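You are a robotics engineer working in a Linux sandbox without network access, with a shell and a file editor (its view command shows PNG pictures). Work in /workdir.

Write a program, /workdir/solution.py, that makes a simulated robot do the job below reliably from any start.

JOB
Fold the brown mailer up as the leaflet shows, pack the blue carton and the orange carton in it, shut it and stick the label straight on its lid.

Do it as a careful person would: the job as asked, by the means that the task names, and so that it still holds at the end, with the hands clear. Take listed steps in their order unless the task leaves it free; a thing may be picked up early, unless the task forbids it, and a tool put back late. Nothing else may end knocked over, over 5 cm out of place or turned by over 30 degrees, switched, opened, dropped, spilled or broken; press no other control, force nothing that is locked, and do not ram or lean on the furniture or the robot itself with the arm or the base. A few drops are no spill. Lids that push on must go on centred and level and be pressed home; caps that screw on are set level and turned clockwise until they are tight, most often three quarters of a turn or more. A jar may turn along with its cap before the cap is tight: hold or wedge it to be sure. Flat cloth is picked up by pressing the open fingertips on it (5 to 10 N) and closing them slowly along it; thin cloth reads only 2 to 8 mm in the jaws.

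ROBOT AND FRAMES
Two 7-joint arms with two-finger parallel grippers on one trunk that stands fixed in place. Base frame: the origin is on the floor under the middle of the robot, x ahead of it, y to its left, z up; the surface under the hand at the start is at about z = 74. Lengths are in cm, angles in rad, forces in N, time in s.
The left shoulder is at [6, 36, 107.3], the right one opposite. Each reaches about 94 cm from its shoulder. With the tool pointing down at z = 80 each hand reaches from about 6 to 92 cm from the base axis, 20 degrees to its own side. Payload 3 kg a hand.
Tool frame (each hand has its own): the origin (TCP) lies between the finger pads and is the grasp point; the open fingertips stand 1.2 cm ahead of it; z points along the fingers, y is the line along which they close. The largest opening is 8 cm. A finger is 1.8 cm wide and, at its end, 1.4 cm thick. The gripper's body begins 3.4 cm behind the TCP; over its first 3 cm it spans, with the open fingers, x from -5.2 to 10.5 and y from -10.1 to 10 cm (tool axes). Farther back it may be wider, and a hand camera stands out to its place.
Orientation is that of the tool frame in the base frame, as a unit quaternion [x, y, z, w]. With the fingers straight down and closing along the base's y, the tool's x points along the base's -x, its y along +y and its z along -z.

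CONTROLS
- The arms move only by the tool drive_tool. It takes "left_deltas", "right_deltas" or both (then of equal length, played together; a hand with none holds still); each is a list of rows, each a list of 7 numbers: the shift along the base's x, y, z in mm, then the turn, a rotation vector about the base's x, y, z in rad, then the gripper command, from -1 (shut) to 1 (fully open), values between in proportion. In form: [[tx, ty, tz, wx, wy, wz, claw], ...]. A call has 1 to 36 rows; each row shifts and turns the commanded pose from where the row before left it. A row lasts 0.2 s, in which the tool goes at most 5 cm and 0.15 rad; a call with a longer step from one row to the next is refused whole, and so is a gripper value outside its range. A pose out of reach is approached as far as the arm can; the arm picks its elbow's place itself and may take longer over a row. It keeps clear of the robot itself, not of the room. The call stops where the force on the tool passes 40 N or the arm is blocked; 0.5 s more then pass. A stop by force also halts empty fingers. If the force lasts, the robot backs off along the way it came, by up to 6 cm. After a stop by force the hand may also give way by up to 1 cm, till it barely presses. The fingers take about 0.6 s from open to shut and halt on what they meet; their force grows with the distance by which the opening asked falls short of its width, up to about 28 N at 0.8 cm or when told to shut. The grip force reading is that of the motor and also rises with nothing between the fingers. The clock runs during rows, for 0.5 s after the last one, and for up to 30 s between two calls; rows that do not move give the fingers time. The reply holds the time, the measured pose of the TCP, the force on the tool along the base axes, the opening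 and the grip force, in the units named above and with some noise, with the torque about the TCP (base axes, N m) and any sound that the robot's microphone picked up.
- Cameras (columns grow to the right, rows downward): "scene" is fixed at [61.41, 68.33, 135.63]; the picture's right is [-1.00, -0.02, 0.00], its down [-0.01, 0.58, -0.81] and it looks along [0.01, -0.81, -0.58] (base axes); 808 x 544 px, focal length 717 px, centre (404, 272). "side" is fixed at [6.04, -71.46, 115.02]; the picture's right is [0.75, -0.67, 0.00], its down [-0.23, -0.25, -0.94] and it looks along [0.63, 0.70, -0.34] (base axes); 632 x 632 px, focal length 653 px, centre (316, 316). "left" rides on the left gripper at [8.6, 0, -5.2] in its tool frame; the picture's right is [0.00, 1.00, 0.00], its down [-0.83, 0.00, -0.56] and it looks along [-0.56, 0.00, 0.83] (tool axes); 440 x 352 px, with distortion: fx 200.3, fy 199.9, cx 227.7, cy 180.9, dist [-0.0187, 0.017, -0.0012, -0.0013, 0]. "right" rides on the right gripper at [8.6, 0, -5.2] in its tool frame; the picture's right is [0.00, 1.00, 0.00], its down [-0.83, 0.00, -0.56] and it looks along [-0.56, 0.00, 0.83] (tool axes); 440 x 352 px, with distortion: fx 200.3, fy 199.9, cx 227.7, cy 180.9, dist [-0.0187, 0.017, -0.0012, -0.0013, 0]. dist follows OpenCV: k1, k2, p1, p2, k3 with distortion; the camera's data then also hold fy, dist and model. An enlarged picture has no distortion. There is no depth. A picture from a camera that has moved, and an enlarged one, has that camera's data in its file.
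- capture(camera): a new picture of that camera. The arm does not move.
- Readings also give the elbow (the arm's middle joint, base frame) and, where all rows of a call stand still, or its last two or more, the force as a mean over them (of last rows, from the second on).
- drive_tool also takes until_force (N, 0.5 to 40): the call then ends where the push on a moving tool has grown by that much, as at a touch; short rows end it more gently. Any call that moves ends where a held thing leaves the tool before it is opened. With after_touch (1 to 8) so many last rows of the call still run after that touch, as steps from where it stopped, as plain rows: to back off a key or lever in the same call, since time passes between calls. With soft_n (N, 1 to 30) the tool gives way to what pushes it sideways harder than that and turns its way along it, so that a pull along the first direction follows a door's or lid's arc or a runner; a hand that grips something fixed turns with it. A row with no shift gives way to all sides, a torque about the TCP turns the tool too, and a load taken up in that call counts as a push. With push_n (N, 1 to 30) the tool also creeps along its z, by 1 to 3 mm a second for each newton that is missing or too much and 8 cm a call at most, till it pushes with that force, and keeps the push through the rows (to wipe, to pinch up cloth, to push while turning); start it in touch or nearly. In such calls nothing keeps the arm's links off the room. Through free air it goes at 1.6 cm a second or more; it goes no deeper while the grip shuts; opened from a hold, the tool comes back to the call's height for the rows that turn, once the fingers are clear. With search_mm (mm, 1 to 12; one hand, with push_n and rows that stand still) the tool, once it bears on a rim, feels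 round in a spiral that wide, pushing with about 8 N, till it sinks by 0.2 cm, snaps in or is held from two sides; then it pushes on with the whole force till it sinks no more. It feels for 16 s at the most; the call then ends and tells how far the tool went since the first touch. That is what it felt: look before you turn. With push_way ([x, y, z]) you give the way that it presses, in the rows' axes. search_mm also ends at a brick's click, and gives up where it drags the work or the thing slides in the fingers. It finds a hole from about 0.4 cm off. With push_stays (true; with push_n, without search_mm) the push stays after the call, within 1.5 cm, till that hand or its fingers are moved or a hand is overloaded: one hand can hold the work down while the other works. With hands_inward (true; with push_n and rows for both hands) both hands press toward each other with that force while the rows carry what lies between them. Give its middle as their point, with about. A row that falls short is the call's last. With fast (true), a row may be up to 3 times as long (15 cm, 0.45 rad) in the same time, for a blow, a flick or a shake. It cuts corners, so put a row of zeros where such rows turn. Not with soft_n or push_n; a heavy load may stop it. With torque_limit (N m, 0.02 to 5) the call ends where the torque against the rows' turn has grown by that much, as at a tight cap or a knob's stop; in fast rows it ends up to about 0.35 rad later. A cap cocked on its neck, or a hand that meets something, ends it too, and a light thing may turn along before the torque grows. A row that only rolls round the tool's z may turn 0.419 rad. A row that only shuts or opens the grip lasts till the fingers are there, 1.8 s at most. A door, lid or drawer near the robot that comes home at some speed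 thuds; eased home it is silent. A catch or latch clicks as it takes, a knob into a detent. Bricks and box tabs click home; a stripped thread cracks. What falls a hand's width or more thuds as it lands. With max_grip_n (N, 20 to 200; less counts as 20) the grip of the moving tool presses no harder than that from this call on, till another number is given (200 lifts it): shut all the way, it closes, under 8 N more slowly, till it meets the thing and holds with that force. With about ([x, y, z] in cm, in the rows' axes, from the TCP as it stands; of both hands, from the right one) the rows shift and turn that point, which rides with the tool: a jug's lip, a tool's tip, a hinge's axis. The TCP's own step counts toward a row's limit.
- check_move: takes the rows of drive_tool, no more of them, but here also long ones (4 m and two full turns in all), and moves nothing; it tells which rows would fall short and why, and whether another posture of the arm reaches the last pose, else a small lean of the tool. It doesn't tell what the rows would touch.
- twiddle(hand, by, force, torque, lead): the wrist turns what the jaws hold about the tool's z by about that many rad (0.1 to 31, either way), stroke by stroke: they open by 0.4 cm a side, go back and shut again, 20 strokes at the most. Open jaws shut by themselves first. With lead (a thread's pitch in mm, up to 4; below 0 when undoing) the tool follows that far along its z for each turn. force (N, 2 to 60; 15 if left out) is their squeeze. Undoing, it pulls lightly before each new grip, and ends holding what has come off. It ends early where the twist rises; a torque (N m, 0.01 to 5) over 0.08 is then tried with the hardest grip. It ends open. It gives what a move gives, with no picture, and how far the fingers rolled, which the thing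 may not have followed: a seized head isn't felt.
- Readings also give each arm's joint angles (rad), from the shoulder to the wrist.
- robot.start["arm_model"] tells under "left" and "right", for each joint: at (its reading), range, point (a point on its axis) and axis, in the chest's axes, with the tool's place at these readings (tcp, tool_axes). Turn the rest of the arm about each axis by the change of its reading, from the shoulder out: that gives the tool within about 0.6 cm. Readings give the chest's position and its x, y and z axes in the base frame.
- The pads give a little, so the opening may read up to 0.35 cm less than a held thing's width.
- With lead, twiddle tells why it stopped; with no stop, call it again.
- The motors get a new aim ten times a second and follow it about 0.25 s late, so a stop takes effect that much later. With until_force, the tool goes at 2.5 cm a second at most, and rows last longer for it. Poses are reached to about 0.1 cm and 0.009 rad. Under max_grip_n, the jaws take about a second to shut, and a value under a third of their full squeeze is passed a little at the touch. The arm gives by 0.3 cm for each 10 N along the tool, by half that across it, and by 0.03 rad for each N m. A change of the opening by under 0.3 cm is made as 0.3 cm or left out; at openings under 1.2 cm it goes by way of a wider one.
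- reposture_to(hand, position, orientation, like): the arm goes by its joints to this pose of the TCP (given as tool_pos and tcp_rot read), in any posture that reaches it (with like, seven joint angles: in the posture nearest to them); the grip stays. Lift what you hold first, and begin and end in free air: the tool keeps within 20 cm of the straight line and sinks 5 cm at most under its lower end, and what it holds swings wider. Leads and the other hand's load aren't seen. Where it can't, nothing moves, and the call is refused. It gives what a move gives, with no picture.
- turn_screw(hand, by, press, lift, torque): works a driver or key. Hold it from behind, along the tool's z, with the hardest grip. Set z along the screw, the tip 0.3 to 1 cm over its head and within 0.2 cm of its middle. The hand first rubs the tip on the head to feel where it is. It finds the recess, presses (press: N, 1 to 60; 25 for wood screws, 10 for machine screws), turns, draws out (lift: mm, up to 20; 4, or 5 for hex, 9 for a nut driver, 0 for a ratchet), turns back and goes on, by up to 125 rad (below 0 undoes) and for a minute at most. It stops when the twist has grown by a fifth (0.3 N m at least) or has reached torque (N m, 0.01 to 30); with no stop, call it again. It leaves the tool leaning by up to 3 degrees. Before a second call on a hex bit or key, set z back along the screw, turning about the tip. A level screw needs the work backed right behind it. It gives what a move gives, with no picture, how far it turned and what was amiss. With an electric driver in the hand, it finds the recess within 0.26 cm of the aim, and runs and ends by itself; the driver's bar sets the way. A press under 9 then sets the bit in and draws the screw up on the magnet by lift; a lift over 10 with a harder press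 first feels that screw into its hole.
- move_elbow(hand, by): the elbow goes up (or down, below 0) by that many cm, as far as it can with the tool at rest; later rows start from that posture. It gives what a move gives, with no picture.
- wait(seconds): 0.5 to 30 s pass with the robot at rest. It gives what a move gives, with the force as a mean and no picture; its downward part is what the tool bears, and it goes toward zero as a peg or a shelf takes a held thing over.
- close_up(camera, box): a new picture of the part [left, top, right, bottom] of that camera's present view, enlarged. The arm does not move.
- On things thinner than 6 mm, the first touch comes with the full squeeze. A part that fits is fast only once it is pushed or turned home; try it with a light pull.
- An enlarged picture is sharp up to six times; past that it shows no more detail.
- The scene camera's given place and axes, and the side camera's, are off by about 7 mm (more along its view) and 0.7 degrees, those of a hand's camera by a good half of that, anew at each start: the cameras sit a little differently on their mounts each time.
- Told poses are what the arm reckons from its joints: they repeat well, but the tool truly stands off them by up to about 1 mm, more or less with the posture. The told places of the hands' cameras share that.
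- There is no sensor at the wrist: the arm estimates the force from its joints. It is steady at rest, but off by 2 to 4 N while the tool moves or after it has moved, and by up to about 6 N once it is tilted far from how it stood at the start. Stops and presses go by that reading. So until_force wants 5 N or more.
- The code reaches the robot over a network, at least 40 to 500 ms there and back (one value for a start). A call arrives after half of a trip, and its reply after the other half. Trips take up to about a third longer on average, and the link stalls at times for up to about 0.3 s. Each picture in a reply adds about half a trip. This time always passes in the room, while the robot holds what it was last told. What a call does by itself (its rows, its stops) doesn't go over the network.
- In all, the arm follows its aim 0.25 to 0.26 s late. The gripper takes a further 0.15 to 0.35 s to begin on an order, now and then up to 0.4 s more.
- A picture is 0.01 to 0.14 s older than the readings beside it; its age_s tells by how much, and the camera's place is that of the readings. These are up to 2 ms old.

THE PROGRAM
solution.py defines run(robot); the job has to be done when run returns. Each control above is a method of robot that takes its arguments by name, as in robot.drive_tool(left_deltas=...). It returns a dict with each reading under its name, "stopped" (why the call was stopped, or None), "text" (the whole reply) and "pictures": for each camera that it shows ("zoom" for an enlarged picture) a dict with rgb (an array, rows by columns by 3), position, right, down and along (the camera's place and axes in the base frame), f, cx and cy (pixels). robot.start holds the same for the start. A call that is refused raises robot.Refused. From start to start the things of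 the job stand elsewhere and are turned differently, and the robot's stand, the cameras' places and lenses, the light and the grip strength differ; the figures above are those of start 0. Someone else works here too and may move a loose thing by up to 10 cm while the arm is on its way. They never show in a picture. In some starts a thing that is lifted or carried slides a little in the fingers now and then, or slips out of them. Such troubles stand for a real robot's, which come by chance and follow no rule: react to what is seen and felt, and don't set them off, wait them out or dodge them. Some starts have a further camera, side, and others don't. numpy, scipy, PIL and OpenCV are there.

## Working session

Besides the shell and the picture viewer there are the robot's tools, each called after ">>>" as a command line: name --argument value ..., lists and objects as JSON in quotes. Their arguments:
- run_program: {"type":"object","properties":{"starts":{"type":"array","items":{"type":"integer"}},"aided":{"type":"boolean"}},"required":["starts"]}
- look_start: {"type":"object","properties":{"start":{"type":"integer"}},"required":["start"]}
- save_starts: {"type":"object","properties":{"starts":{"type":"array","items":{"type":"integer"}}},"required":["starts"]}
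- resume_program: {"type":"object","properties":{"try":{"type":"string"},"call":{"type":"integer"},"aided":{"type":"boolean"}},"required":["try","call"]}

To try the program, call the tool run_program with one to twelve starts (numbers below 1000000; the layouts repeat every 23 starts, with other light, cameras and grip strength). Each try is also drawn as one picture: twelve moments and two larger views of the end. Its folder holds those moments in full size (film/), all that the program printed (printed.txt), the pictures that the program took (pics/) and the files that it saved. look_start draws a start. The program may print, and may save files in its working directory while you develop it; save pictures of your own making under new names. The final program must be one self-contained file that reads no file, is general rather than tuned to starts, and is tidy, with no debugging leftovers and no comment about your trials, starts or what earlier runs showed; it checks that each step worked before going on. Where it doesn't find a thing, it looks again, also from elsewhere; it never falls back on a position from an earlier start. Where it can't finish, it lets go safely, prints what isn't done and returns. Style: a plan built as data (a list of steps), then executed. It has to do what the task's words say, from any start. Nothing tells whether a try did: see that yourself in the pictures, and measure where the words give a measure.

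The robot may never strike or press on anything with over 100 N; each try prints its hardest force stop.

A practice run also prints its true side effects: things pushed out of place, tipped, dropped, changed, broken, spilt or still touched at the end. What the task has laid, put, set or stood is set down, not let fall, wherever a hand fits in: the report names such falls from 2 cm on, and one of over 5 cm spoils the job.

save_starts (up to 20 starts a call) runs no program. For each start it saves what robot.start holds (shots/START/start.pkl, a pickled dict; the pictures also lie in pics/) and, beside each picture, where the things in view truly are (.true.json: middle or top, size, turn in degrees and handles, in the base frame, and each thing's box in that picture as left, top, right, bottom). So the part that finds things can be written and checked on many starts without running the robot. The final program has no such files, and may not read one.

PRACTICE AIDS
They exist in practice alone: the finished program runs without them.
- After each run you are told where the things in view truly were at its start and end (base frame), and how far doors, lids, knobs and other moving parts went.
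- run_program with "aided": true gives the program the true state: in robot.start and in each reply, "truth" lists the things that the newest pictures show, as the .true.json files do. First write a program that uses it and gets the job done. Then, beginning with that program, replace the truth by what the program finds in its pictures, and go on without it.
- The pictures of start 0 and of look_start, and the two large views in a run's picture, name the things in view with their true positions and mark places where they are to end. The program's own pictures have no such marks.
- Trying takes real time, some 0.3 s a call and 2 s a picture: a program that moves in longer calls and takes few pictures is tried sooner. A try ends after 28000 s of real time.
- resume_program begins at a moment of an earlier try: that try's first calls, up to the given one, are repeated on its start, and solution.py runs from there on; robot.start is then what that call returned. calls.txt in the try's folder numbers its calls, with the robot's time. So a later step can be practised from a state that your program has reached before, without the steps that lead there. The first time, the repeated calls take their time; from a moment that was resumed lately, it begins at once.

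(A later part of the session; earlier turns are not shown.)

```bash
cd /workdir; cat src/p8.py
```

```text
# ---------------------------------------------------------------- the job

TABLE_HEIGHT = 74.0
HOME_X = 63.0
CARTON_SLOTS = {"blue": -4.0, "orange": 2.5}
LABEL_X = 3.0
SQUARE_ENOUGH = 62  # the least fold at which an ear or a wing is out of the way
SIDE_CREASES = ("outer", "top", "inner")
CURLING = ((46, 87), (50, 96), (53, 106), (55, 117))  # folds of the lid and its tuck flap, till that clears the front wall


class Job:
    """What is known of the things on the table, and the actions that fold and pack the mailer."""

    def __init__(self, robot):
        self.robot, self.arms = robot, Arms(robot)
        self.casts, self.mounts, self.views, self.overviews = {}, {}, [], 0
        self.box, self.cartons, self.label, self.pressed = {}, {}, None, False
        self.table = self.obstacles = self.keep_out = None
        self.places, self.clicks_before, self.swivels = {}, {}, cycle((0, -1))
        self.parked, self.creased, self.locked, self.packed = set(), set(), set(), set()

    # ------------------------------------------------ moving in the mailer's frame

    def move(self, hand, way, other_way=None, **options):
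        """Move one hand, or both, through right-hand poses of the mailer's frame."""
        frame, ways = Frame(**self.box), {hand: way, OTHER[hand]: other_way}
        self.arms.move({hand: [frame.pose(pose.on(hand)) for pose in way]
                        for hand, way in ways.items() if way}, **options)

    def here(self, hand):
        return Frame(**self.box).local_pose(self.arms.aim[hand]).on(hand)

    def go_home(self):
        """Both hands go up, out and to where their cameras see the mailer."""
        middle = Frame(**self.box).point(SPIN_CENTRE)[1] if self.box else 0
        frame, ways = Frame(HOME_X, np.clip(middle, -26, 10), TABLE_HEIGHT, FACING), {}
        for hand in HANDS:
            now = frame.local_pose(self.arms.aim[hand]).on(hand)
            raised = now.level(max(now.at[2], 14))
            ways[hand] = [frame.pose(pose.on(hand))
                          for pose in (raised, raised.shifted(x=max(20 - raised.at[0], 0)), HOME)]
        try:
            self.arms.move(ways, dwell=0.2)
        except Trouble:
            self.let_go()
            for hand in HANDS:
                self.arms.reposture(hand, ways[hand][-1])
            self.arms.move({hand: way[-1:] for hand, way in ways.items()}, dwell=0.2)
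        for hand in HANDS:
            self.arms.settle(hand)
            self.arms.square_elbow(hand)

    def let_go(self):
        """Lower a held carton, open the fingers and draw each low hand back, last the one that holds the card down."""
        for hand, force in list(self.arms.pushes.items()):
            with suppress(Trouble):
                self.arms.press(hand, force, 1)
        self.arms.settle("right")
        if self.holds_carton():
            self.arms.feel("right", self.arms.aim["right"].level(TABLE_HEIGHT + 1), 2.5)
        for hand in sorted(HANDS, key=self.arms.pushes.__contains__):
            self.arms.settle(hand)
            now = self.arms.pose(hand)
            if now.at[2] < TABLE_HEIGHT + 18:
                gap = min(now.gap + 1.5, 8) if now.gap > 0.15 else 0
                with suppress(Trouble):
                    self.arms.move({hand: [now.opened(gap)]}, dwell=0.6)
                    self.arms.move({hand: [Pose(now.at - 8 * now.rot.apply(Z), now.rot, gap)]}, 8)
                self.arms.settle(hand)

    def hold_down(self, hand, pose, force=16):
        self.confirm(hand)
        self.land(hand, pose, force)

    def land(self, hand, pose, force):
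        """Land the open fingertips on the card and keep it pressed to the table."""
        self.move(hand, [pose.shifted(z=0.6)], speed=8)
        self.arms.feel(hand, Frame(**self.box).pose(pose.shifted(z=-0.6).on(hand)))
        self.arms.press(hand, force, 1)

    def take_wall(self, hand, grip, other_way=None):
        """Come from above and in front, and shut the fingers on the front wall."""
        before = grip.shifted(y=-2).opened(6)
        self.move(hand, [before.shifted(x=8, z=12), before.shifted(z=7)], other_way)
        self.confirm(hand)
        self.move(hand, [before, grip.opened(2)], speed=10)
        self.move(hand, [grip], dwell=0.2)
        if not 0.08 < self.arms.pose(hand).gap < 0.7:
            raise Trouble("the front wall is not between the fingers")

    def leave_wall(self, hand):
        grip = self.here(hand).opened(2)
        self.move(hand, [grip], dwell=0.4)
        self.move(hand, [grip.shifted(y=-0.3, z=3.2), grip.shifted(y=-2, z=7)], speed=12)

    # ------------------------------------------------ looking

    def capture(self, camera):
        self.arms.call(self.robot.capture, camera=camera)
        picture = self.arms.reading["pictures"][camera]
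        if camera not in self.casts:
            self.casts[camera], self.mounts[camera] = colour_cast(picture), np.zeros(6)
        return View(camera, picture, self.casts[camera], self.mounts[camera])

    def overview(self):
        """Pictures of the whole table from several places, each time from new ones."""
        views = [self.capture("scene")]
        sway = (0, 8, -8)[self.overviews % 3]
        self.overviews += 1
        for x, y, z, yaw, lean in ((48, 26, 35, 0, 0), (60, 28, 33, 45, 0), (63, 21, 32, 100, 12)):
            self.arms.move({hand: [Pose(vec(x + sway / 2, sway - 5 - s * y, TABLE_HEIGHT + z),
                                        attitude(s * yaw, 0, s * lean), 8)] for hand, s in SIGN.items()},
                           dwell=0.2)
            views += [self.capture(hand) for hand in HANDS]
        return views

    def survey(self):
        """Find the things, the table and what is in the way, and choose where to work."""
        views = self.overview()
        self.box = find_mailer(views, dict(z=TABLE_HEIGHT, yaw=0), 180)
        self.go_home()
        views += [self.capture(hand) for hand in HANDS]
        self.calibrate(views)
        self.table, edge = find_table(views, TABLE_HEIGHT)
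        around = self.table & (room_left(footprint(mailer_solids(self.box))) > 1.5)
        self.cartons = {colour: find_carton(views, colour, TABLE_HEIGHT, around) for colour in CARTON_SLOTS}
        self.label = find_label(views, TABLE_HEIGHT, around)
        cartons = footprint([block(*CARTON)(carton)[0] for carton in self.cartons.values()])
        hidden = around & (from_above(views, "table", TABLE_HEIGHT) == 0) & (room_left(cartons) > 2.5)
        self.obstacles = (ndimage.binary_opening(hidden, iterations=2)
                          | footprint(block(*LABEL, 0)(self.label) + feeder_top(self.label)))
        site, bench, self.keep_out = choose_sites(self.box, edge, self.table, self.obstacles, self.cartons)
        self.places = dict(edge=site, bench=bench, packing=bench, closing=closing_place(site, bench, self.obstacles))

    def calibrate(self, views):
        """Fit the flat mailer, and with it the cameras' mounts, to the pictures."""
        fit, match = fit_outline(views, [view.mask("card") for view in views], mailer_solids, self.box,
                                 dict(x=2, y=2, yaw=4) | mount_errors(views, 0.4), (14, 10, 6, 4, 3, 2, 2))
        if match < 0.5:
            raise Trouble("the mailer's outline is not as expected")
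        self.box = {name: fit[name] for name in self.box}
        for view in views:
            view.mount = self.mounts[view.camera] = view.mount + [fit[view.camera, i] for i in range(6)]

    def look(self):
        """Measure the mailer's place and folds; if it is not found, search the table and look again."""
        loose, fits = [name for name in PANELS if name in self.box and name not in self.locked], []
        for least in (0.52, 0.45, 0.35):
            self.go_home()
            self.views = [self.capture(hand) for hand in HANDS]
            fits.append(track_mailer(self.views, self.box, loose))
            box, match = max(fits, key=lambda fit: fit[1])
            if match > least:
                self.box = box
                return self.note_locks()
            with suppress(Trouble):
                self.box = find_mailer(self.overview(), self.box, 80 if loose else 180, ~self.obstacles)
        raise Trouble("the mailer does not look as it should")

    def note_locks(self):
        """A locked side no longer moves, and with two of them neither do the front and back walls."""
        sides = [side for side in HANDS if self.side_is_locked(side)]
        self.locked = {f"{side} {name}" for side in sides for name in (*SIDE_CREASES, "front ear", "back ear")}
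        self.locked |= {"front", "back"} if len(sides) == 2 else set()
        self.box.update(dict.fromkeys(self.locked, 90))

    def confirm(self, *hands):
        """Make sure, just before a touch, that the mailer is still where it was."""
        box, match = fit_mailer([self.capture(hand) for hand in hands], self.box, ())
        if match < 0.25 or not is_near(box, self.box, 0.9, 0.9, 4):
            raise Trouble("the mailer has moved")

    def is_at(self, place, along=2.2, across=4, turned=8):
        return is_near(self.box, self.places[place], along, across, turned)

    # ------------------------------------------------ cartons

    def room(self):
        return room_left(self.obstacles | raised_panels(self.box))

    def make_room(self, carton):
        """Draw the mailer aside if the carton lies too close to its walls for the hand."""
        if (raised_panels(self.box) & (np.linalg.norm(GRID - [carton["x"], carton["y"]], axis=2) < 11)).any():
            self.places["packing"] = dict(self.places["bench"], y=self.box["y"] + 11)
            self.go_home()
            self.carry("packing")
            self.look()

    def pick(self, colour):
        """Take the carton, looking at it from close above until it is seen to stay; returns the grip."""
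        for _ in range(4):
            before = self.cartons[colour]
            self.make_room(before)
            above = Frame(**before).pose(carton_grip(before, self.room())).opened(8).shifted(z=10)
            self.arms.move({"right": [above.level(self.arms.aim["right"].at[2]), above]}, dwell=0.2)
            carton = self.cartons[colour] = self.find_again(colour)
            if math.hypot(carton["x"] - before["x"], carton["y"] - before["y"]) < 2:
                grip = carton_grip(carton, self.room())
                self.grasp(Frame(**carton).pose(grip), 2.4)
                return grip
            self.arms.move({"right": [self.arms.aim["right"].level(TABLE_HEIGHT + HOME.at[2])]})
        raise Trouble("the carton does not stay in one place")

    def pick_inside(self, colour, grip):
        """Take hold again of a carton that has slipped into the mailer."""
        self.move("right", [grip.shifted(y=-2).level(z).opened(8) for z in (20, 13)], dwell=0.2)
        x, _, _ = find_packed([self.capture("right")], colour, self.box)
        grip = grip.shifted(x=np.clip(x, -3, 3) - grip.at[0])
        self.move("right", [grip.level(8).opened(grip.gap + 1.8)])
        self.grasp(Frame(**self.box).pose(grip), 1.8)

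    def grasp(self, pose, play):
        wide, tight = pose.opened(min(pose.gap + play, 8)), pose.opened(pose.gap - 0.8)
        self.arms.move({"right": [wide.shifted(z=1.8)]}, 12)
        if self.arms.feel("right", wide, 2.5):
            raise Trouble("a finger has landed on the carton")
        self.arms.move({"right": [tight]}, dwell=0.4)
        self.arms.move({"right": [tight.shifted(z=1.5)]}, 10)
        self.check_carton_held()

    def find_again(self, colour):
        """Where the carton is now, seen from the right hand or else in an overview."""
        around = self.table & ~self.obstacles & ~footprint(mailer_solids(self.box))
        try:
            return find_carton([self.capture("right")], colour, TABLE_HEIGHT, around)
        except Trouble:
            self.go_home()
            carton = find_carton(self.overview(), colour, TABLE_HEIGHT, around)
            self.go_home()
            return carton

    def holds_carton(self):
        return self.arms.pose("right").gap > max(self.arms.aim["right"].gap + 0.3, CARTON[0] - 0.5)

    def check_carton_held(self):
        if not self.holds_carton():
            raise Trouble("the carton is not in the fingers")

    def set_down(self, pose):
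        self.check_carton_held()
        self.arms.move({"right": [pose.shifted(z=1.2)]}, 8)
        self.check_carton_held()
        self.arms.feel("right", pose.shifted(z=-0.8))
        landed = self.arms.aim["right"].opened(min(pose.gap + 1.5, 8))
        self.arms.move({"right": [landed]}, dwell=0.4)
        self.arms.move({"right": [landed.shifted(z=2.5)]}, 10)

    def out_of_the_way(self, colour):
        return colour in self.parked or lies_clear(self.cartons[colour], self.keep_out)

    def park(self, colour, grip=None):
        """Put the carton on the nearest free spot that the work does not need."""
        grip, room = grip or self.pick(colour), self.room()
        held = self.arms.aim["right"].shifted(z=1.5)
        place, _ = parking_place(colour, self.cartons, self.keep_out, self.table, room)
        goals = [Frame(**dict(place, yaw=place["yaw"] + turn)).pose(grip).opened(held.gap) for turn in (0, 180)]
        goal = max(goals, key=lambda goal: min(comfort("right", goal, room), 1) - (goal.rot * held.rot.inv()).magnitude() / 9)
        self.arms.move({"right": [held, goal.shifted(z=3)]})
        self.check_carton_held()
        self.cartons[colour] = place
        self.set_down(goal)
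        self.parked.add(colour)

    def is_inside(self, colour):
        return area_seen(self.views, colour, self.box, rectangle(-7.5, 7.5, -5, 5), CARD + CARTON[2]) > 5

    def is_packed(self, colour):
        return colour in self.packed and self.is_inside(colour)

    def fetch(self, colour, goal):
        """Carry the carton low round the lid, then over the side wall to above its goal."""
        grip = self.pick(colour)
        if grip.at[2] < 2 or grip.gap > CARTON[0]:
            self.park(colour, grip)
            raise Trouble("the carton had to be laid out better first")
        held = self.here("right").level(4.8)
        x, y, z = held.at
        self.move("right", [held, held._replace(at=vec(max(x, 25), min(y, 13), z)), goal._replace(at=vec(25, -3, z))])
        self.check_carton_held()
        self.confirm("left")
        self.move("right", [goal._replace(at=vec(20, -2, 8.7)), goal.shifted(y=-1.2).level(8.7), goal.level(7)])

    def pack(self, colour):
        """Lower the carton in where the fingers have room, and push it on to its place."""
        slot = CARTON_SLOTS[colour]
        goal = Pose(vec(np.clip(slot, -2.5, 2.5), -0.2, 2 + CARD), stance(), CARTON[0] - 0.8)
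        if self.is_inside(colour):
            self.pick_inside(colour, goal.opened(CARTON[0]))
        else:
            self.fetch(colour, goal)
        self.set_down(Frame(**self.box).pose(goal))
        self.packed.add(colour)
        if slot < goal.at[0]:
< truncated lines 296-356 >
..., speed=10)
        self.arms.feel("left", Frame(**self.box).pose(ON_FLOOR.shifted(z=-0.6).on("left")))
        self.arms.press("left", 16, 1.4)
        self.move("right", [*map(behind_lid, steps(26, 92, 9))], speed=10, dwell=2)
        self.move("right", [*map(behind_lid, steps(92, 36, 10)), behind_lid(34).shifted(x=8)], speed=12)
        self.arms.ease_off("left")

    def fold_back(self):
        """Bend the back wall over by the lid and press it down, so that it springs back to upright."""
        first = max(self.box["back"] + self.box.get("lid", 0) / 2 - 14, 28)
        start = behind_lid(first)
        self.move("left", [ON_FLAP.shifted(z=10), ON_FLAP.shifted(z=5)],
                  [Pose(vec(26, 12, 18), stance(), 0), start.shifted(9, 0, 2)])
        self.hold_down("left", ON_FLAP, 20)
        self.box.update({"back": 86, "left back ear": -15, "right back ear": -15})
        self.move("right", [start.shifted(x=5), *map(behind_lid, steps(first, 145, 8))], speed=9)
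        self.move("right", [*map(over_back_wall, (143, 151, 160))], speed=3, dwell=7)
        self.creased.add("back")
        self.move("right", [over_back_wall(140), *map(behind_lid, steps(130, 68, 10)), behind_lid(66).shifted(9, 0, 2)],
                  speed=12)
        self.arms.ease_off("left")

    def carry(self, place):
        """Draw the mailer to one of its places by the front wall."""
        hand, grip = "right" if self.box["y"] > -17 else "left", wall_grip(3, self.box["front"])
        self.take_wall(hand, grip)
        self.move(hand, [grip.shifted(z=0.3)], speed=5)
        self.box.update(self.places[place])
        self.move(hand, [grip.shifted(z=0.3), grip], speed=10, spin=20)
        self.leave_wall(hand)

    def fold_ears(self, hand):
        """Sweep this side's ears inward, well past square, while the other hand holds its flap."""
        self.arms.swivel(hand, 1)
        self.arms.swivel(OTHER[hand], -1)
        self.move(OTHER[hand], [ON_FLAP.shifted(z=10), ON_FLAP.shifted(z=5)])
        self.hold_down(OTHER[hand], ON_FLAP)
        if self.box[f"{hand} back ear"] <= SQUARE_ENOUGH:
            self.sweep_back_ear(hand)
        self.sweep_front_ear(hand)
        self.arms.ease_off(OTHER[hand])

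    def sweep_back_ear(self, hand):
        if self.box["back"] > 81:
            self.nudge_lid(hand, -1, 25)
        self.box.update({"back": 79, f"{hand} back ear": 86})
        ear = partial(on_ear, 1, wall=79)
        start, rest = ear(-30), ear(78)
        self.move(hand, [start.shifted(5, 0, 14), start.shifted(4, 0, 7)])
        self.move(hand, [start.shifted(x=4), start.shifted(x=2), start], speed=12)
        self.move(hand, [*map(ear, steps(-12.5, 150, 12.5))], speed=6, dwell=5)
        self.move(hand, [*map(ear, steps(150, 78, 18)), rest.shifted(0, -0.5, 2), rest.shifted(1, -1.5, 7)], speed=12)

    def sweep_front_ear(self, hand):
        self.box[f"{hand} front ear"] = 86
        ear = partial(on_ear, -1, wall=np.clip(self.box["front"], 78, 88))
        start = ear(-28)
        self.move(hand, [start.shifted(0, -1, 8), start.shifted(y=-1), start])
        self.move(hand, [*map(ear, steps(-28, 145, 12))], speed=7, dwell=5)
        self.move(hand, [*map(ear, steps(145, 70, 18)), ear(70).shifted(z=8)], speed=12)

    def side_turn(self, hand):
        """How far the side flap's three creases are folded in all."""
        return sum(self.box.get(f"{hand} {name}", 0) for name in SIDE_CREASES)

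    def has_clicked(self, hand):
        return self.arms.clicks > self.clicks_before.get(hand, math.inf)

    def side_is_locked(self, hand):
        return self.has_clicked(hand) and self.side_turn(hand) > 240

    def fold_side(self, hand):
        """Fold the side flap over the ears, roll its inner wall down and lock it."""
        outer, turn = self.box.get(f"{hand} outer", 0), self.side_turn(hand)
        for arm in HANDS:
            self.arms.swivel(arm, -1)
        self.take_wall(OTHER[hand], SIDE_GRIP)
        if turn < 240:
            self.clicks_before[hand] = self.arms.clicks
            if self.side_is_locked(OTHER[hand]) or self.box.get("lid", 0) > 2:
                self.nudge_lid(hand, -1, 38)
            else:
                self.nudge_lid(hand, 1, 20)
        self.box.update({f"{hand} {name}": 90 for name in SIDE_CREASES})
        if turn < 100:
            self.hook_flap(hand, (outer + turn) / 2)
        if turn < 240:
            start = flap_roll(80)
            self.move(hand, [start.shifted(4, 0, 4), start.shifted(4, 0, -1.2), start.shifted(-2, 0, -0.5),
                             *map(flap_roll, steps(115, 150, 12))], speed=12)
            self.move(hand, [flap_roll(turn) for turn in steps(150, 240, 5)], speed=5)
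        else:
            self.move(hand, [astride_side(8.3, 0, 4).level(12), astride_side(8.3, 0, 4)], speed=12)
        self.lock_side(hand)

    def nudge_lid(self, hand, way, lean):
        """Push the lid forward, which rights the back wall, or backward, out of a flap's way."""
        start = lid_nudge(way, -20).shifted(y=3 * way)
        self.move(hand, [start.shifted(10, 0, 4), start.shifted(8, 0, 2), start])
        self.move(hand, [lid_nudge(way, angle) for angle in steps(-20, lean, 12)], speed=8, dwell=2)
        self.move(hand, [lid_nudge(way, angle) for angle in steps(lean, -15, 18)]
                  + [lid_nudge(way, -15).shifted(10, 0, 2)], speed=14)

    def hook_flap(self, hand, first):
        """Tilt the mailer to get a finger under the side flap, and bend the flap over the ears."""
        tilt, pivot = max(14 - first, 0), 9 if self.side_is_locked(OTHER[hand]) else 20

        def finger(turn, angle):
            return flap_hook(turn).turned(about(Y, -angle), -pivot * X)

        def holder(angle):
            return SIDE_GRIP.turned(about(Y, angle), pivot * X)

        start = finger(first, tilt)
        self.move(hand, [start.shifted(4, 0, 7), start.shifted(4, 0, 2)])
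        self.move(hand, [start.shifted(4, 0, -0.5)], [holder(angle) for angle in steps(0, tilt, 5)], speed=8, dwell=0.4)
        self.move(hand, [start.shifted(z=-0.5), start], speed=8)
        shares = steps(0, 1, 0.15)[1:]
        self.move(hand, [finger(first + 55 * share, tilt * (1 - share)) for share in shares],
                  [holder(tilt * (1 - share)) for share in shares], speed=6)
        self.move(hand, [flap_hook(turn) for turn in steps(first + 55, 190, 11)], speed=7, dwell=2)
        self.move(hand, [*map(flap_hook, steps(190, 100, 18)), flap_hook(100).shifted(2, 0, 3.5)], speed=12)

    def lock_side(self, hand):
        """Press the doubled wall's tabs home; if they do not click, again with the back wall righted."""
        holder = OTHER[hand]
        self.press_side(hand)
        if not self.has_clicked(hand):
            self.leave_wall(holder)
            start = lid_nudge(1, -20).shifted(y=3)
            self.move(holder, [start.shifted(9, -8, 4), start.shifted(8, 0, 2), start])
            self.move(holder, [lid_nudge(1, angle) for angle in steps(-20, 14, 12)], speed=6)
            self.press_side(hand)
            self.move(holder, [lid_nudge(1, -15), lid_nudge(1, -15).shifted(10, 0, 2)], speed=12)
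        self.move(hand, [self.here(hand).opened(7)], dwell=0.6)
        self.move(hand, [astride_side(8.5, 0, 7).level(10)], speed=12)
        if self.here(holder).at[2] < 6:
            self.leave_wall(holder)

    def press_side(self, hand):
        """Squeeze the doubled wall while rocking it, then press it down with the palm, at last with a loose grip."""
        self.move(hand, [astride_side(8.05, -2, 2.3)], speed=3, dwell=0.2)
        with suppress(Trouble):
            self.move(hand, [astride_side(8.2, 3, 1.2), astride_side(8.4, 7, 0.5), astride_side(8.5, 12, 0.3),
                             astride_side(8.5, 0, 0.3)], speed=1, spin=9)
        for gap in (0.7, 1.4):
            self.move(hand, [astride_side(8.5, 0, gap)], speed=3, spin=20, dwell=0.4)
            self.arms.press(hand, 28, 2.4)
            self.arms.ease_off(hand, 0.7)
            if not self.has_clicked(hand):
                break

    def fold_wing(self, hand):
        """Sweep the wing forward and squeeze it against the lid."""
        start = on_wing(-25)
        self.take_wall(OTHER[hand], wall_grip(3),
                       [Pose(vec(27, 6, 22), stance(0, 20), 7), start.shifted(8, 0, 6)])
        self.box[f"{hand} wing"] = 85
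        self.move(hand, [start.shifted(x=4), start], speed=12)
        self.move(hand, [on_wing(fold) for fold in steps(0, 135, 15)], speed=8)
        self.move(hand, [wing_squeeze(3.6), wing_squeeze(1.9)], speed=5, dwell=1.6)
        self.move(hand, [on_wing(130), on_wing(100), on_wing(70), on_wing(70).shifted(x=3)], speed=10)
        self.move(hand, [self.here(hand).shifted(x=10)], speed=15)
        self.leave_wall(OTHER[hand])

    def kink_tuck(self):
        """Take the tuck flap deep between the fingers and bend it forward."""
        fold = self.box.get("tuck", 0)
        start = tuck_grip(self.box.get("lid", 0), fold)
        self.move("left", [start.opened(8).shifted(x=10, z=7), start.opened(8).shifted(z=7)])
        self.confirm("left")
        self.box.update(lid=0, tuck=25)
        self.move("left", [start.opened(8)], speed=8)
        self.move("left", [start], dwell=0.2)
        self.move("left", [tuck_grip(-2, angle).shifted(z=-0.3) for angle in steps(fold, 52, 9)],
                  speed=4, spin=20, dwell=2)
        self.move("left", [tuck_grip(-2, 40), tuck_grip(-2, 28)], speed=6)
        self.move("left", [tuck_grip(-2, 28).opened(8)], dwell=0.6)
        self.move("left", [tuck_grip(-2, 28).opened(8).shifted(y=-1.5, z=7)], speed=12)

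    def fold_tuck(self):
        """Fold the kinked tuck flap down with the palm."""
        fold = self.box["tuck"]
        start = on_tuck_edge(self.box.get("lid", 0), fold).shifted(z=0.6)
        self.move("left", [start.shifted(x=10, z=6), start.shifted(z=6)])
        self.confirm("left")
        self.box.update(lid=2, tuck=48)
        self.move("left", [start], speed=8)
        self.move("left", [on_tuck_edge(4, angle) for angle in steps(fold + 10, 90, 9)], speed=3, dwell=1.6)
        self.move("left", [*(on_tuck_edge(4, angle) for angle in (75, 60, 45)), on_tuck_edge(4, 45).shifted(z=7)],
                  speed=10)

    def shut_lid(self):
        """Curl the tuck flap under the lid, against a backstop, and steer it in behind the front wall."""
        way, beside = lid_lowering(self.box["lid"], self.box["tuck"]), BACKSTOP.shifted(1, 1.4, 0)
        self.move("left", [way[0].shifted(8, 0.5, 5), way[0].shifted(0, 0.5, 4.2)],
                  [Pose(vec(26, 10, 18), stance(0, 20), 0), beside.shifted(7, 0, 3), beside])
        self.confirm("left")
        self.box.update(lid=85, tuck=94)
        self.move("left", way, [beside] * (len(way) - 6) + [BACKSTOP], speed=6)
        self.move("left", [steer(*mark) for mark in CURLING], speed=3.5, dwell=1)
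        self.move("left", [*(steer(lid, CURLING[-1][1]) for lid in (60, 64, 68, 72)), steer(72.5, 104)], speed=2.5)
        self.move("left", [lid_push(lid) for lid in (72, 76, 80, 85, 89)], speed=5)
        self.move("left", [lid_push(89).level(12)], [beside, beside.shifted(9, 0, 6)], speed=10)

    def press_lid(self):
        """Press the tucked-in lid home near its front edge."""
        thumb = Pose(vec(-1, -3.5, 6.65), stance(90), 0)
        self.move("left", [thumb.level(20)])
        self.confirm("left")
        self.box.update(lid=90, tuck=90)
        self.move("left", [thumb.level(10)])
        self.move("left", [thumb], speed=6, dwell=2)
        self.creased.add("lid")

    # ------------------------------------------------ the label

    def label_is_on(self):
        return all(area_seen([view], "white", self.box, rectangle(-1, 7, -5, 5), LID_HINGE[2]) > 22
                   for view in self.views)

    def see_label(self):
        """Look at the feeder from close above; tells whether the label lies on it."""
        above = Pose(vec(-2, -3, 14), about(X, 14) * stance(-90), 8)
        self.arms.move({"left": [Frame(**self.label).pose(above)]}, dwell=0.4)
        label = find_label_near(self.capture("left"), self.label)
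        self.label = label or self.label
        return label is not None

    def take_label(self):
        """Pinch the label's overhanging end and peel it off its feeder."""
        if not self.see_label():
            self.go_home()
            self.label = find_label(self.overview(), TABLE_HEIGHT, self.table & ~raised_panels(self.box))
            self.go_home()
            if not self.see_label():
                raise Trouble("there is no label on the feeder")
        self.arms.swivel("left", next(self.swivels))
        frame, before, pinched = Frame(**self.label), label_pinch(-12), label_pinch(58, shut=True)
        for way, speed in (([before.shifted(y=-5, z=8), before.shifted(y=-5)], 22), ([before], 5),
                           ([*map(label_pinch, steps(10, 58, 8))], 1), ([pinched], 2)):
            self.arms.move({"left": [*map(frame.pose, way)]}, speed, dwell=0.2)
        self.arms.kept_shut = "left"
        self.arms.move({"left": [frame.pose(pinched.shifted(y=y, z=z)) for y, z in ((-0.4, 2.5), (-1.4, 5.5), (-3.4, 8.5))]}, 3)
        if self.see_label():
            self.arms.kept_shut = None
            raise Trouble("the label is still on its feeder")

    def lay_label(self):
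        """Lay the label from its free end, hold that end down and let go."""
        if not self.arms.kept_shut:
            self.take_label()
        start, laid = label_laying(0, -LABEL_X), label_laying(1, -LABEL_X)
        hold = dab(LABEL_X, 2.7, about(Z, 46) * stance(90, out=54))
        self.move("left", [Pose(vec(0, -3, 21), stance(90), 0), start.shifted(z=6)], [hold.shifted(16, 6, 10)])
        self.confirm("left", "right")
        self.move("left", [start.shifted(z=1)], speed=8)
        self.move("left", [start, laid], speed=3)
        self.move("right", [hold.shifted(6, 4, 4), hold.shifted(1, 1, 1)])
        self.move("right", [hold.shifted(z=0.4), hold.shifted(z=-0.25)], speed=2, dwell=0.6)
        opened, self.arms.kept_shut = laid.shifted(0, 0.55, 0.45).opened(1.4), None
        self.move("left", [opened], speed=2, dwell=0.6)
        self.move("left", [opened.shifted(y=-4)], speed=2)
        self.move("left", [opened.shifted(0, -8, 5), HOME.opened(0)], speed=15)
        self.move("right", [hold.shifted(z=1.5), hold.shifted(6, 4, 6)], speed=10)

    def press_label(self):
        """Dab the label down all over."""
        spots = [dab(LABEL_X + x, y) for x, y in ((0, 0), (-1.3, -2.2), (1.3, -2.2), (1.3, 2.2), (-1.3, 2.2))]
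        self.move("right", [spots[0].shifted(z=9)])
        self.confirm("right")
        for spot in spots:
            self.move("right", [spot.shifted(z=0.8)], speed=10)
            self.arms.feel("right", Frame(**self.box).pose(spot.shifted(z=-0.5)))
            self.arms.ease_off("right", 1.2)
        self.pressed = True
```

```bash
cd /workdir; cat src/p5.py src/p6.py src/p9.py
```

```text
# ---------------------------------------------------------------- the arms

ROW_TIME = 0.2
ROWS_PER_CALL = 36
SWIVEL = vec(0.75, 0, -1, 0, 0.35, 0.15, -0.2)  # joint turns that take the elbow inward, the tool at rest


def shoulder(hand):
    return vec(6, -36 * SIGN[hand])


def spare_reach(hand, pose):
    """How much farther from the shoulder the wrist could go."""
    x, y, z = pose.rot.inv().apply(vec(*shoulder(hand), 107.3) - pose.at).T
    return 71.9 - np.hypot(np.hypot(x, y) - 8.8, z + 21)


def blend(hand, first, last, share):
    """A pose on the way between two poses; the fingers take their last opening at once."""
    start, end = yaw_and_lean(hand, first.rot), yaw_and_lean(hand, last.rot)
    return Pose(first.at + (last.at - first.at) * share,
                attitude(*(start + (end - start) * share)), last.gap)


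def duration(hand, first, last, speed, spin):
    turns = [blend(hand, first, last, share).rot for share in np.linspace(0, 1, 7)]
    sharpest = max((b * a.inv()).magnitude() for a, b in zip(turns, turns[1:]))
    return max(np.linalg.norm(last.at - first.at) / speed, math.degrees(sharpest) * 6 / spin)


def row(first, last):
    shift, turn = (last.at - first.at) * 10, (last.rot * first.rot.inv()).as_rotvec()
    return [float(value) for value in (*shift, *turn, np.clip(last.gap / 4 - 1, -1, 1))]


class Arms:
    """Takes the hands through poses of the base frame and keeps the newest readings."""

    def __init__(self, robot):
        self.robot, self.reading, self.clicks = robot, robot.start, 0
        self.aim = {hand: self.pose(hand) for hand in HANDS}
        self.kept_shut, self.pushes = None, {}

    def pose(self, hand):
        return Pose(vec(*self.reading[f"{hand}_tool_pos"]),
                    Rotation.from_quat(self.reading[f"{hand}_tcp_rot"]),
                    self.reading[f"{hand}_grip_width"])

    def settle(self, hand):
        """Count the next rows from where the hand really is."""
        self.aim[hand] = self.pose(hand).opened(self.aim[hand].gap)

    def call(self, control, **arguments):
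        """Run one control; returns why it ended early, if it did."""
        try:
            reply = control(**arguments)
        except self.robot.Refused as refusal:
            raise Trouble(f"the robot refused: {refusal}") from None
        self.reading = {**self.reading, **reply}
        self.clicks += str(reply.get("heard")).count("click")
        return reply["stopped"] or next((line for line in reply["text"].splitlines() if "out of reach" in line), None)

    def move(self, ways, speed=22, spin=42, dwell=0, **options):
        """Take each hand through its list of poses, the hands keeping step with each other."""
        ways = {hand: [pose.opened(0) for pose in way] if hand == self.kept_shut else way
                for hand, way in ways.items()}
        track = [{hand: self.aim[hand] for hand in ways}]
        self.pushes = {hand: force for hand, force in self.pushes.items() if hand not in ways}
        for index in range(max(map(len, ways.values()))):
            legs = {hand: (hand, track[-1][hand], way[min(index, len(way) - 1)])
                    for hand, way in ways.items()}
            seconds = max(duration(*leg, speed, spin) for leg in legs.values())
            track += [{hand: blend(*leg, share) for hand, leg in legs.items()}
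                      for share in steps(0, 1, ROW_TIME / max(seconds, 1e-3))[1:]]
        track += track[-1:] * round(dwell / ROW_TIME)
        for first in range(0, len(track) - 1, ROWS_PER_CALL):
            part = track[first:first + ROWS_PER_CALL + 1]
            rows = {f"{hand}_deltas": [row(a[hand], b[hand]) for a, b in zip(part, part[1:])]
                    for hand in ways}
            stop = self.call(self.robot.drive_tool, **rows, **options)
            self.aim.update(part[-1])
            if stop:
                for hand in ways:
                    self.settle(hand)
                if "left the tool" not in stop:
                    raise Trouble(stop)
                rest = track[first + int(re.search(r"row (\d+)", stop)[1]):]
                self.move({hand: [poses[hand] for poses in rest] for hand in ways},
                          speed, spin, **options)
                return

    def feel(self, hand, goal, speed=1.5):
        """Move toward the goal until the hand meets something; tells whether it did."""
        try:
            self.move({hand: [goal]}, speed, until_force=6)
        except Trouble:
            return True
        self.settle(hand)
        return False

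    def press(self, hand, force, seconds):
        """Push down with this force, and keep pushing after the call."""
        rows = [row(self.aim[hand], self.aim[hand])] * min(round(seconds / ROW_TIME), ROWS_PER_CALL)
        stop = self.call(self.robot.drive_tool, **{f"{hand}_deltas": rows}, push_n=force,
                         push_way=[0, 0, -1], push_stays=True)
        self.settle(hand)
        if stop:
            raise Trouble(stop)
        self.pushes[hand] = force

    def ease_off(self, hand, rise=2.5):
        """End a push by lifting the hand."""
        self.move({hand: [self.aim[hand].shifted(z=rise)]}, 10, dwell=0.2)
        self.settle(hand)

    def square_elbow(self, hand):
        """Bring the elbow back over the line from shoulder to hand, if it has drifted."""
        if abs(self.reading[f"{hand}_joint angles"][2]) > 0.45:
            self.swivel(hand, 0)

    def swivel(self, hand, way):
        """Take the elbow inward (way 1), outward (-1) or to the middle (0), the tool staying where it is."""
        self.reposture(hand, self.aim[hand], way)

    def reposture(self, hand, pose, swivel=0):
        """Try to take the pose with the elbow over the line from shoulder to hand, or swivelled inward from there."""
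        out = pose.at[:2] - shoulder(hand)
        bearing = math.atan2(out[1], out[0])
        roll = bearing - math.radians(yaw_and_lean(hand, pose.rot)[0])
        like = vec(SIGN[hand] * bearing, 0.3, 0, 2.1, 0.5, 0.8, SIGN[hand] * roll) + swivel * SWIVEL
        with suppress(Trouble):
            self.call(self.robot.reposture_to, hand=hand, position=pose.at.tolist(),
                      orientation=pose.rot.as_quat().tolist(), like=like.tolist())
        self.settle(hand)

# ---------------------------------------------------------------- hand poses for the folds
# All in the mailer's frame and for the right hand. A fold is 0 when flat and 90 when upright.

FLOOR_EDGE = 5.42
LID_HINGE = vec(0, 5.42, 5.43)
OUTER, INNER = -1, 1


def stance(yaw=0, out=0, back=0):
    """A downward hand, camera in front at yaw 0 and outside at 90, leaning out and back."""
    return about(Z, 90) * attitude(yaw, back, -out)


def fingertips(gap, fingers=(OUTER, INNER), thickness=1.35):
    """The corners of these fingers' end blocks, in the tool frame."""
    return np.array([(x, finger * (gap / 2 + y), z) for finger in fingers
                     for x in (-0.9, 0.9) for y in (0, thickness) for z in (-0.4, 1.2)])


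def touching(point, normal, rot, gap=0, corners=None, soft=0.3):
    """The pose in which the foremost of these corners rest on a plane, near the point."""
    corners = rot.apply(fingertips(gap) if corners is None else corners)
    heights = corners @ normal
    weights = np.exp((heights.min() - heights) / soft)
    contact = weights @ corners / weights.sum()
    return Pose(point - contact + normal * (contact @ normal - heights.min()), rot, gap)


def on_wall(end, fold, x, reach):
    """A point on the outside of the front (end -1) or back (end 1) wall, and its normal."""
    c, s = cos_sin(fold)
    normal = vec(0, end * s, -c)
    return vec(x, end * (FLOOR_EDGE + reach * c), CARD / 2 + reach * s) + normal * CARD / 2, normal


def on_lid(fold, x, reach, inward=0):
    c, s = cos_sin(fold)
    return LID_HINGE + vec(x, -reach * s - inward * c, reach * c - inward * s)


def on_card(x, y, rot):
    """Open fingertips on a panel that lies flat."""
    return touching(vec(x, y, CARD), Z, rot, 8)


HOME = Pose(vec(24, 0, 20), stance(90, out=20), 8)
SIDEWAYS = stance(-90, out=68)
ON_FLOOR = on_card(0, -0.8, stance(back=-8))
ON_FLAP = on_card(17, 0, stance(90, out=24))


def ramp(fold):
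    """Closed fingers that raise the overhanging front wall from below."""
    lean = np.interp(fold, [40, 110], [25, 35])
    rot = stance(back=-lean)
    if fold < 90 - lean:
        depth = np.interp(fold, [0, 60], [2.2, 1.5])
        return Pose(on_wall(-1, fold, 3, 5.28)[0] - rot.apply([-0.9, 0, 1.2 - depth]), rot, 0)
    return touching(*on_wall(-1, fold, 3, np.interp(fold, [65, 110], [4.05, 4.2])), rot)


def wall_grip(x, fold=88, out=0):
    """Fingers shut on the front wall."""
    c, s = cos_sin(fold)
    return Pose(vec(x, -FLOOR_EDGE - 4 * c, CARD / 2 + 4 * s),
                about(X, 90 - fold) * stance(90, out), 0)


SIDE_GRIP = wall_grip(6, out=24)


def behind_lid(fold):
    """Closed fingers that raise the back wall, first by the lid's wing, then close to the lid's hinge."""
    x, reach, swing, out, yaw = (np.interp(fold, [55, 90, 110, 125, 146], values) for values in (
        [10.4, 10, 8, 7, 6.5], [11.9, 11, 9, 7.6, 6.5], [0, 20, 30, 35, 40], [68, 65, 50, 42, 30], [-90, -50, -22, -5, 28]))
    return touching(*on_wall(1, fold, x, reach), about(Z, swing) * stance(yaw, out))


def over_back_wall(fold):
    """The same fingers across the lid's hinge, once the back wall leans far over."""
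    return touching(*on_wall(1, fold, 5.5, np.interp(fold, [143, 160], [5.2, 4.4])), behind_lid(146).rot)


def on_ear(end, fold, wall):
    """A finger that sweeps the front (end -1) or back (end 1) ear inward, the hand winding past the lid's wing."""
    wall = np.interp(fold, [0, 25, 75, 105, 150], [wall, 90, 88, wall + 2, wall])
    (cw, sw), (c, s) = cos_sin(wall), cos_sin(fold)
    up, inward = vec(0, end * cw, sw), vec(0, -end * sw, cw)
    along, normal = c * X + s * inward, s * X - c * inward
    if end < 0:
        rot, gap, corners = stance(0, 17, -3), 0, fingertips(0)
        reach, height = 3.6, np.interp(fold, [30, 105, 150], [1.7, 2.6, 2.2])
    else:
        yaw, out, ahead, reach, height = (np.interp(fold, [-30, 0, 25, 55, 100, 145], values) for values in (
            [78, 68, 50, 33, 20, 13], [31, 29, 24, 15, 10, 10], [6, 11, 19, 18, 16, 18],
            [4, 4, 3.8, 3.6, 3.6, 3.6], [2.6, 2.6, 2.4, 2.2, 2.2, 2.2]))
        rot, gap, corners = stance(yaw, out, -ahead), 8, fingertips(8, [OUTER])
    point = vec(8.55, end * FLOOR_EDGE, CARD / 2) + (height + 0.7) * up + reach * along
    pose = touching(point + normal * CARD / 2, normal, rot, gap, corners, 0.6)
    return pose.level(height - CARD / 2 - rot.apply(corners)[:, 2].min())


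def on_flap(turn, reach, y):
    """A point on the outside of the inner wall, once that has turned so far, and its normal."""
    def heading(angle):
        c, s = cos_sin(angle)
        return vec(c, 0, s)

    outer, normal = min(turn, 90), heading(turn - 90)
    crease = vec(8.87, y, CARD / 2) + 5.2 * heading(outer) + 0.76 * heading((outer + turn) / 2)
    return crease + reach * heading(turn) + normal * CARD / 2, normal


def flap_hook(turn):
    """The outer finger under the side flap, raising it and bending it over the ears."""
    rot = stance(out=np.interp(turn, [0, 65, 110, 180], [42, 22, 18, 20]))
    gap = np.interp(turn, [30, 90], [4.5, 2.2])
    reach = np.interp(turn, [0, 90, 130, 180], [3.7, 3.8, 3.6, 3.1])
    return touching(*on_flap(turn, reach, -0.6), rot, gap, fingertips(gap, [OUTER], 0.7))


def flap_roll(turn):
    """The inner finger rolls the inner wall down while the outer one backs the outer wall."""
    rot, gap = stance(out=np.interp(turn, [80, 120, 190, 250], [22, 14, 12, 0])), 3.0
    contact = on_flap(turn, np.interp(turn, [220, 260], [3.7, 3.05]), -0.4)
    for _ in range(6):
        pose = touching(*contact, rot, gap, fingertips(gap, [INNER]), 0.4)
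        pad = (pose.at + rot.apply(fingertips(gap, [OUTER], 0.7)))[:, 0].min()
        gap = max(gap + np.interp(turn, [185, 205, 220], [11.4, 9.4, 9.1]) - pad, 6 if turn < 185 else 1.1)
    return pose


def astride_side(x, out, gap):
    """Fingers on both faces of a doubled side wall."""
    return Pose(vec(x, -0.4, 3.1), stance(out=out), gap)


def lid_nudge(way, lean):
    """Closed fingers that push the upright lid forward (way 1) or backward (-1) by its wing."""
    return touching(on_lid(way * lean, 9.7, 7.8, -way * CARD / 2),
                    on_lid(way * lean, 0, 0, -way) - LID_HINGE, stance(90, out=26))


def on_wing(fold):
    """The front finger of a sideways hand, sweeping the wing forward."""
    lid = np.interp(fold, [-5, 10, 70, 100, 130], [-5, 5, 2, -6, -10])
    c, s = cos_sin(fold)
    normal = s * X - c * (on_lid(lid, 0, 0, 1) - LID_HINGE)
    point = on_lid(lid, 7.75 + 3.2 * c, 6.6, 3.2 * s) + normal * CARD / 2
    return touching(point, normal, SIDEWAYS, 7, fingertips(7, [OUTER]), 0.5)


def wing_squeeze(gap):
    """Both fingers squeeze the folded wing against the lid."""
    return Pose(vec(6.1, on_lid(-6, 0, 6.6, (gap - CARD) / 2)[1], on_wing(140).at[2]), SIDEWAYS, gap)


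def on_tuck(lid, fold, reach):
    """A point on the outside of the tuck flap, and its normal."""
    c, s = cos_sin(lid + fold)
    normal = vec(0, c, s)
    return on_lid(lid, 0, 10.45) + reach * vec(0, -s, c) + normal * CARD / 2, normal


def tuck_grip(lid, fold):
    """Fingers shut on the tuck flap, their tips near its crease."""
    point, normal = on_tuck(lid, fold, 1.7)
    return Pose(point - normal * CARD / 2 - X, stance(90, back=-lid - fold), 0)


def on_tuck_edge(lid, fold):
    """The palm on the tuck flap's free edge."""
    rot = stance(90, back=-np.interp(fold, [20, 90], [0, 10]))
    return Pose(on_tuck(lid, fold, 4.7)[0] + vec(-1, 0.6, 0) + 3.55 * rot.apply(Z), rot, 8)


def steer(lid, fold, lean=None):
    """The front fingertip on the tuck flap, the back one on the lid or, with lean, above it."""
    tip = on_tuck(lid, fold, 2.7)[0]
    span = on_lid(lid, 0, 5, -CARD / 2) - tip
    lean = math.degrees(math.atan2(-span[2], span[1])) if lean is None else lean
    gap, (c, s) = np.linalg.norm(span), cos_sin(lean)
    return Pose(tip + vec(-1, gap / 2 * c + 1.2 * s, 1.2 * c - gap / 2 * s), stance(90, back=lean), gap)


def tuck_hook(lid, fold):
    """The front finger's pad against the tuck flap's free edge, the back finger above the lid."""
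    rot = about(X, np.interp(lid, [36, 53], [-9, 0]))
    return Pose(on_tuck(lid, fold, 4.75)[0] + rot.apply([-1, 4, 0.2]), rot * stance(90), 8)


def lid_lowering(lid, fold):
    """The way that squares the tuck flap and brings the lid half down; a limp lid's flap is pushed by its edge."""
    if lid > 25:
        marks = zip(np.linspace(lid, 37, 4), np.linspace(fold, 84, 4))
        return [tuck_hook(lid, fold).shifted(y=-1.2), *(tuck_hook(*mark) for mark in marks), steer(42, 90)]
    marks = [(lid + 12 * share ** 1.5, fold - 3 + (87 - fold) * share) for share in steps(0, 1, 0.34)]
    marks += [(angle, 85) for angle in range(18, 43, 6) if angle > lid + 14]
    return [steer(*mark, np.interp(mark[0], [0, 30], [10, 20])) for mark in marks]


def lid_push(lid):
    """The back fingertip alone pushes the lid down."""
    return Pose(on_lid(lid, -1, 5, -CARD / 2) + vec(0, -4, 1.2), stance(90), 8)


BACKSTOP = touching(vec(5.3, 5.57, 4.1), Y, about(Z, 22) * SIDEWAYS, soft=0.1)


def label_pinch(slope, shut=False):
    """In the label's frame: the heel of the lower pad raises its overhanging end to this slope."""
    (c, s), rot = cos_sin(slope), about(X, 33) * stance(-90)
    reach, gap = np.interp(slope, [20, 58], [2, 2.35]), np.interp(slope, [10, 42, 58], [4.5, 1.8, 1.3])
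    heel, gap = vec(0, FEEDER_EDGE - reach * c, reach * s), 0 if shut else gap
    return Pose(heel + about(X, 33).apply([0, gap / 2, -0.65]), rot, gap)


def label_laying(share, x, hang=6.7, lean=38):
    """The label's free end touches the shut lid at share 0; at 1 it lies on it."""
    c, s = cos_sin(lean)
    top, clearance = LID_HINGE[2] + CARD / 2, 1.2 * c + 1.35 * s + 0.15
    end = LABEL[1] / 2 - 0.2
    first = vec(x, end - hang * s, top + hang * c)
    last = vec(x, end - hang + clearance / c * (1 - s), top + clearance)
    return Pose(first + (last - first) * share, about(X, lean) * stance(90), 0)


def dab(x, y, rot=stance(90)):
    """Closed fingers that rest on the shut lid."""
    return touching(vec(x, y, LID_HINGE[2] + CARD / 2), Z, rot)

# ---------------------------------------------------------------- the plan

Step = namedtuple("Step", "title action done place tries", defaults=(None, 3))


def make_plan(job):
    """The steps in their order: the action, the test that it has been achieved, and the mailer's place for it."""
    def folded(least, *panels):
        return lambda: all(job.box.get(panel, 0) > least for panel in panels)

    def creased(least, panel):
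        return lambda: panel in job.creased and job.box[panel] > least

    plan = [Step("find the things", job.survey, lambda: bool(job.places))]
    plan += [Step(f"move the {colour} carton aside", partial(job.park, colour), partial(job.out_of_the_way, colour),
                  tries=5) for colour in CARTON_SLOTS]
    plan += [
        Step("slide the mailer to the table's edge", job.slide, partial(job.is_at, "edge", 0.9, 2.5, 4.5), tries=12),
        Step("fold the front wall up", job.fold_front, creased(78, "front")),
        Step("raise the back wall", job.raise_back, folded(28, "back")),
        Step("fold the back wall up", job.fold_back, creased(78, "back")),
        Step("draw the mailer to the bench", partial(job.carry, "bench"), partial(job.is_at, "bench", 1.2, 3, 5)),
    ]
    plan += [Step(f"fold the {side} ears in", partial(job.fold_ears, side),
                  folded(SQUARE_ENOUGH, f"{side} front ear", f"{side} back ear"), "bench") for side in HANDS[::-1]]
    plan += [Step(f"fold and lock the {side} side", partial(job.fold_side, side),
                  partial(job.side_is_locked, side), "bench") for side in HANDS]
    plan += [Step(f"pack the {colour} carton", partial(job.pack, colour), partial(job.is_packed, colour), "packing", 6)
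             for colour in CARTON_SLOTS]
    plan += [Step(f"fold the {side} wing", partial(job.fold_wing, side), folded(SQUARE_ENOUGH, f"{side} wing"),
                  "bench") for side in HANDS]
    plan += [
        Step("draw the mailer to the middle", partial(job.carry, "closing"), partial(job.is_at, "closing", 1.2, 2, 4)),
        Step("kink the tuck flap", job.kink_tuck, folded(17, "tuck"), "closing"),
        Step("fold the tuck flap", job.fold_tuck, folded(38, "tuck"), "closing"),
        Step("shut the lid", job.shut_lid, folded(76, "lid")),
        Step("press the lid home", job.press_lid, creased(82, "lid")),
        Step("lay the label on the lid", job.lay_label, job.label_is_on),
        Step("press the label on", job.press_label, lambda: job.pressed and job.label_is_on()),
    ]
    return plan


def carry_out(job, step):
    """Try a step until it is seen to be achieved."""
    for _ in range(step.tries):
        if step.done():
            return
        try:
            if step.place and not job.is_at(step.place):
                job.carry(step.place)
                job.look()
            step.action()
        except Trouble as trouble:
            print(f"Could not {step.title} this time: {trouble}.")
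            job.let_go()
        if job.box:
            job.look()
    if not step.done():
        raise Trouble("every try has failed")


def run(robot):
    job = Job(robot)
    plan = make_plan(job)
    for number, step in enumerate(plan):
        try:
            carry_out(job, step)
        except Trouble as trouble:
            print(f"Stopped: {trouble}. Not done: {'; '.join(step.title for step in plan[number:])}.")
            with suppress(Trouble):
                job.let_go()
            return
    print("The mailer is folded, packed, shut and labelled.")
```

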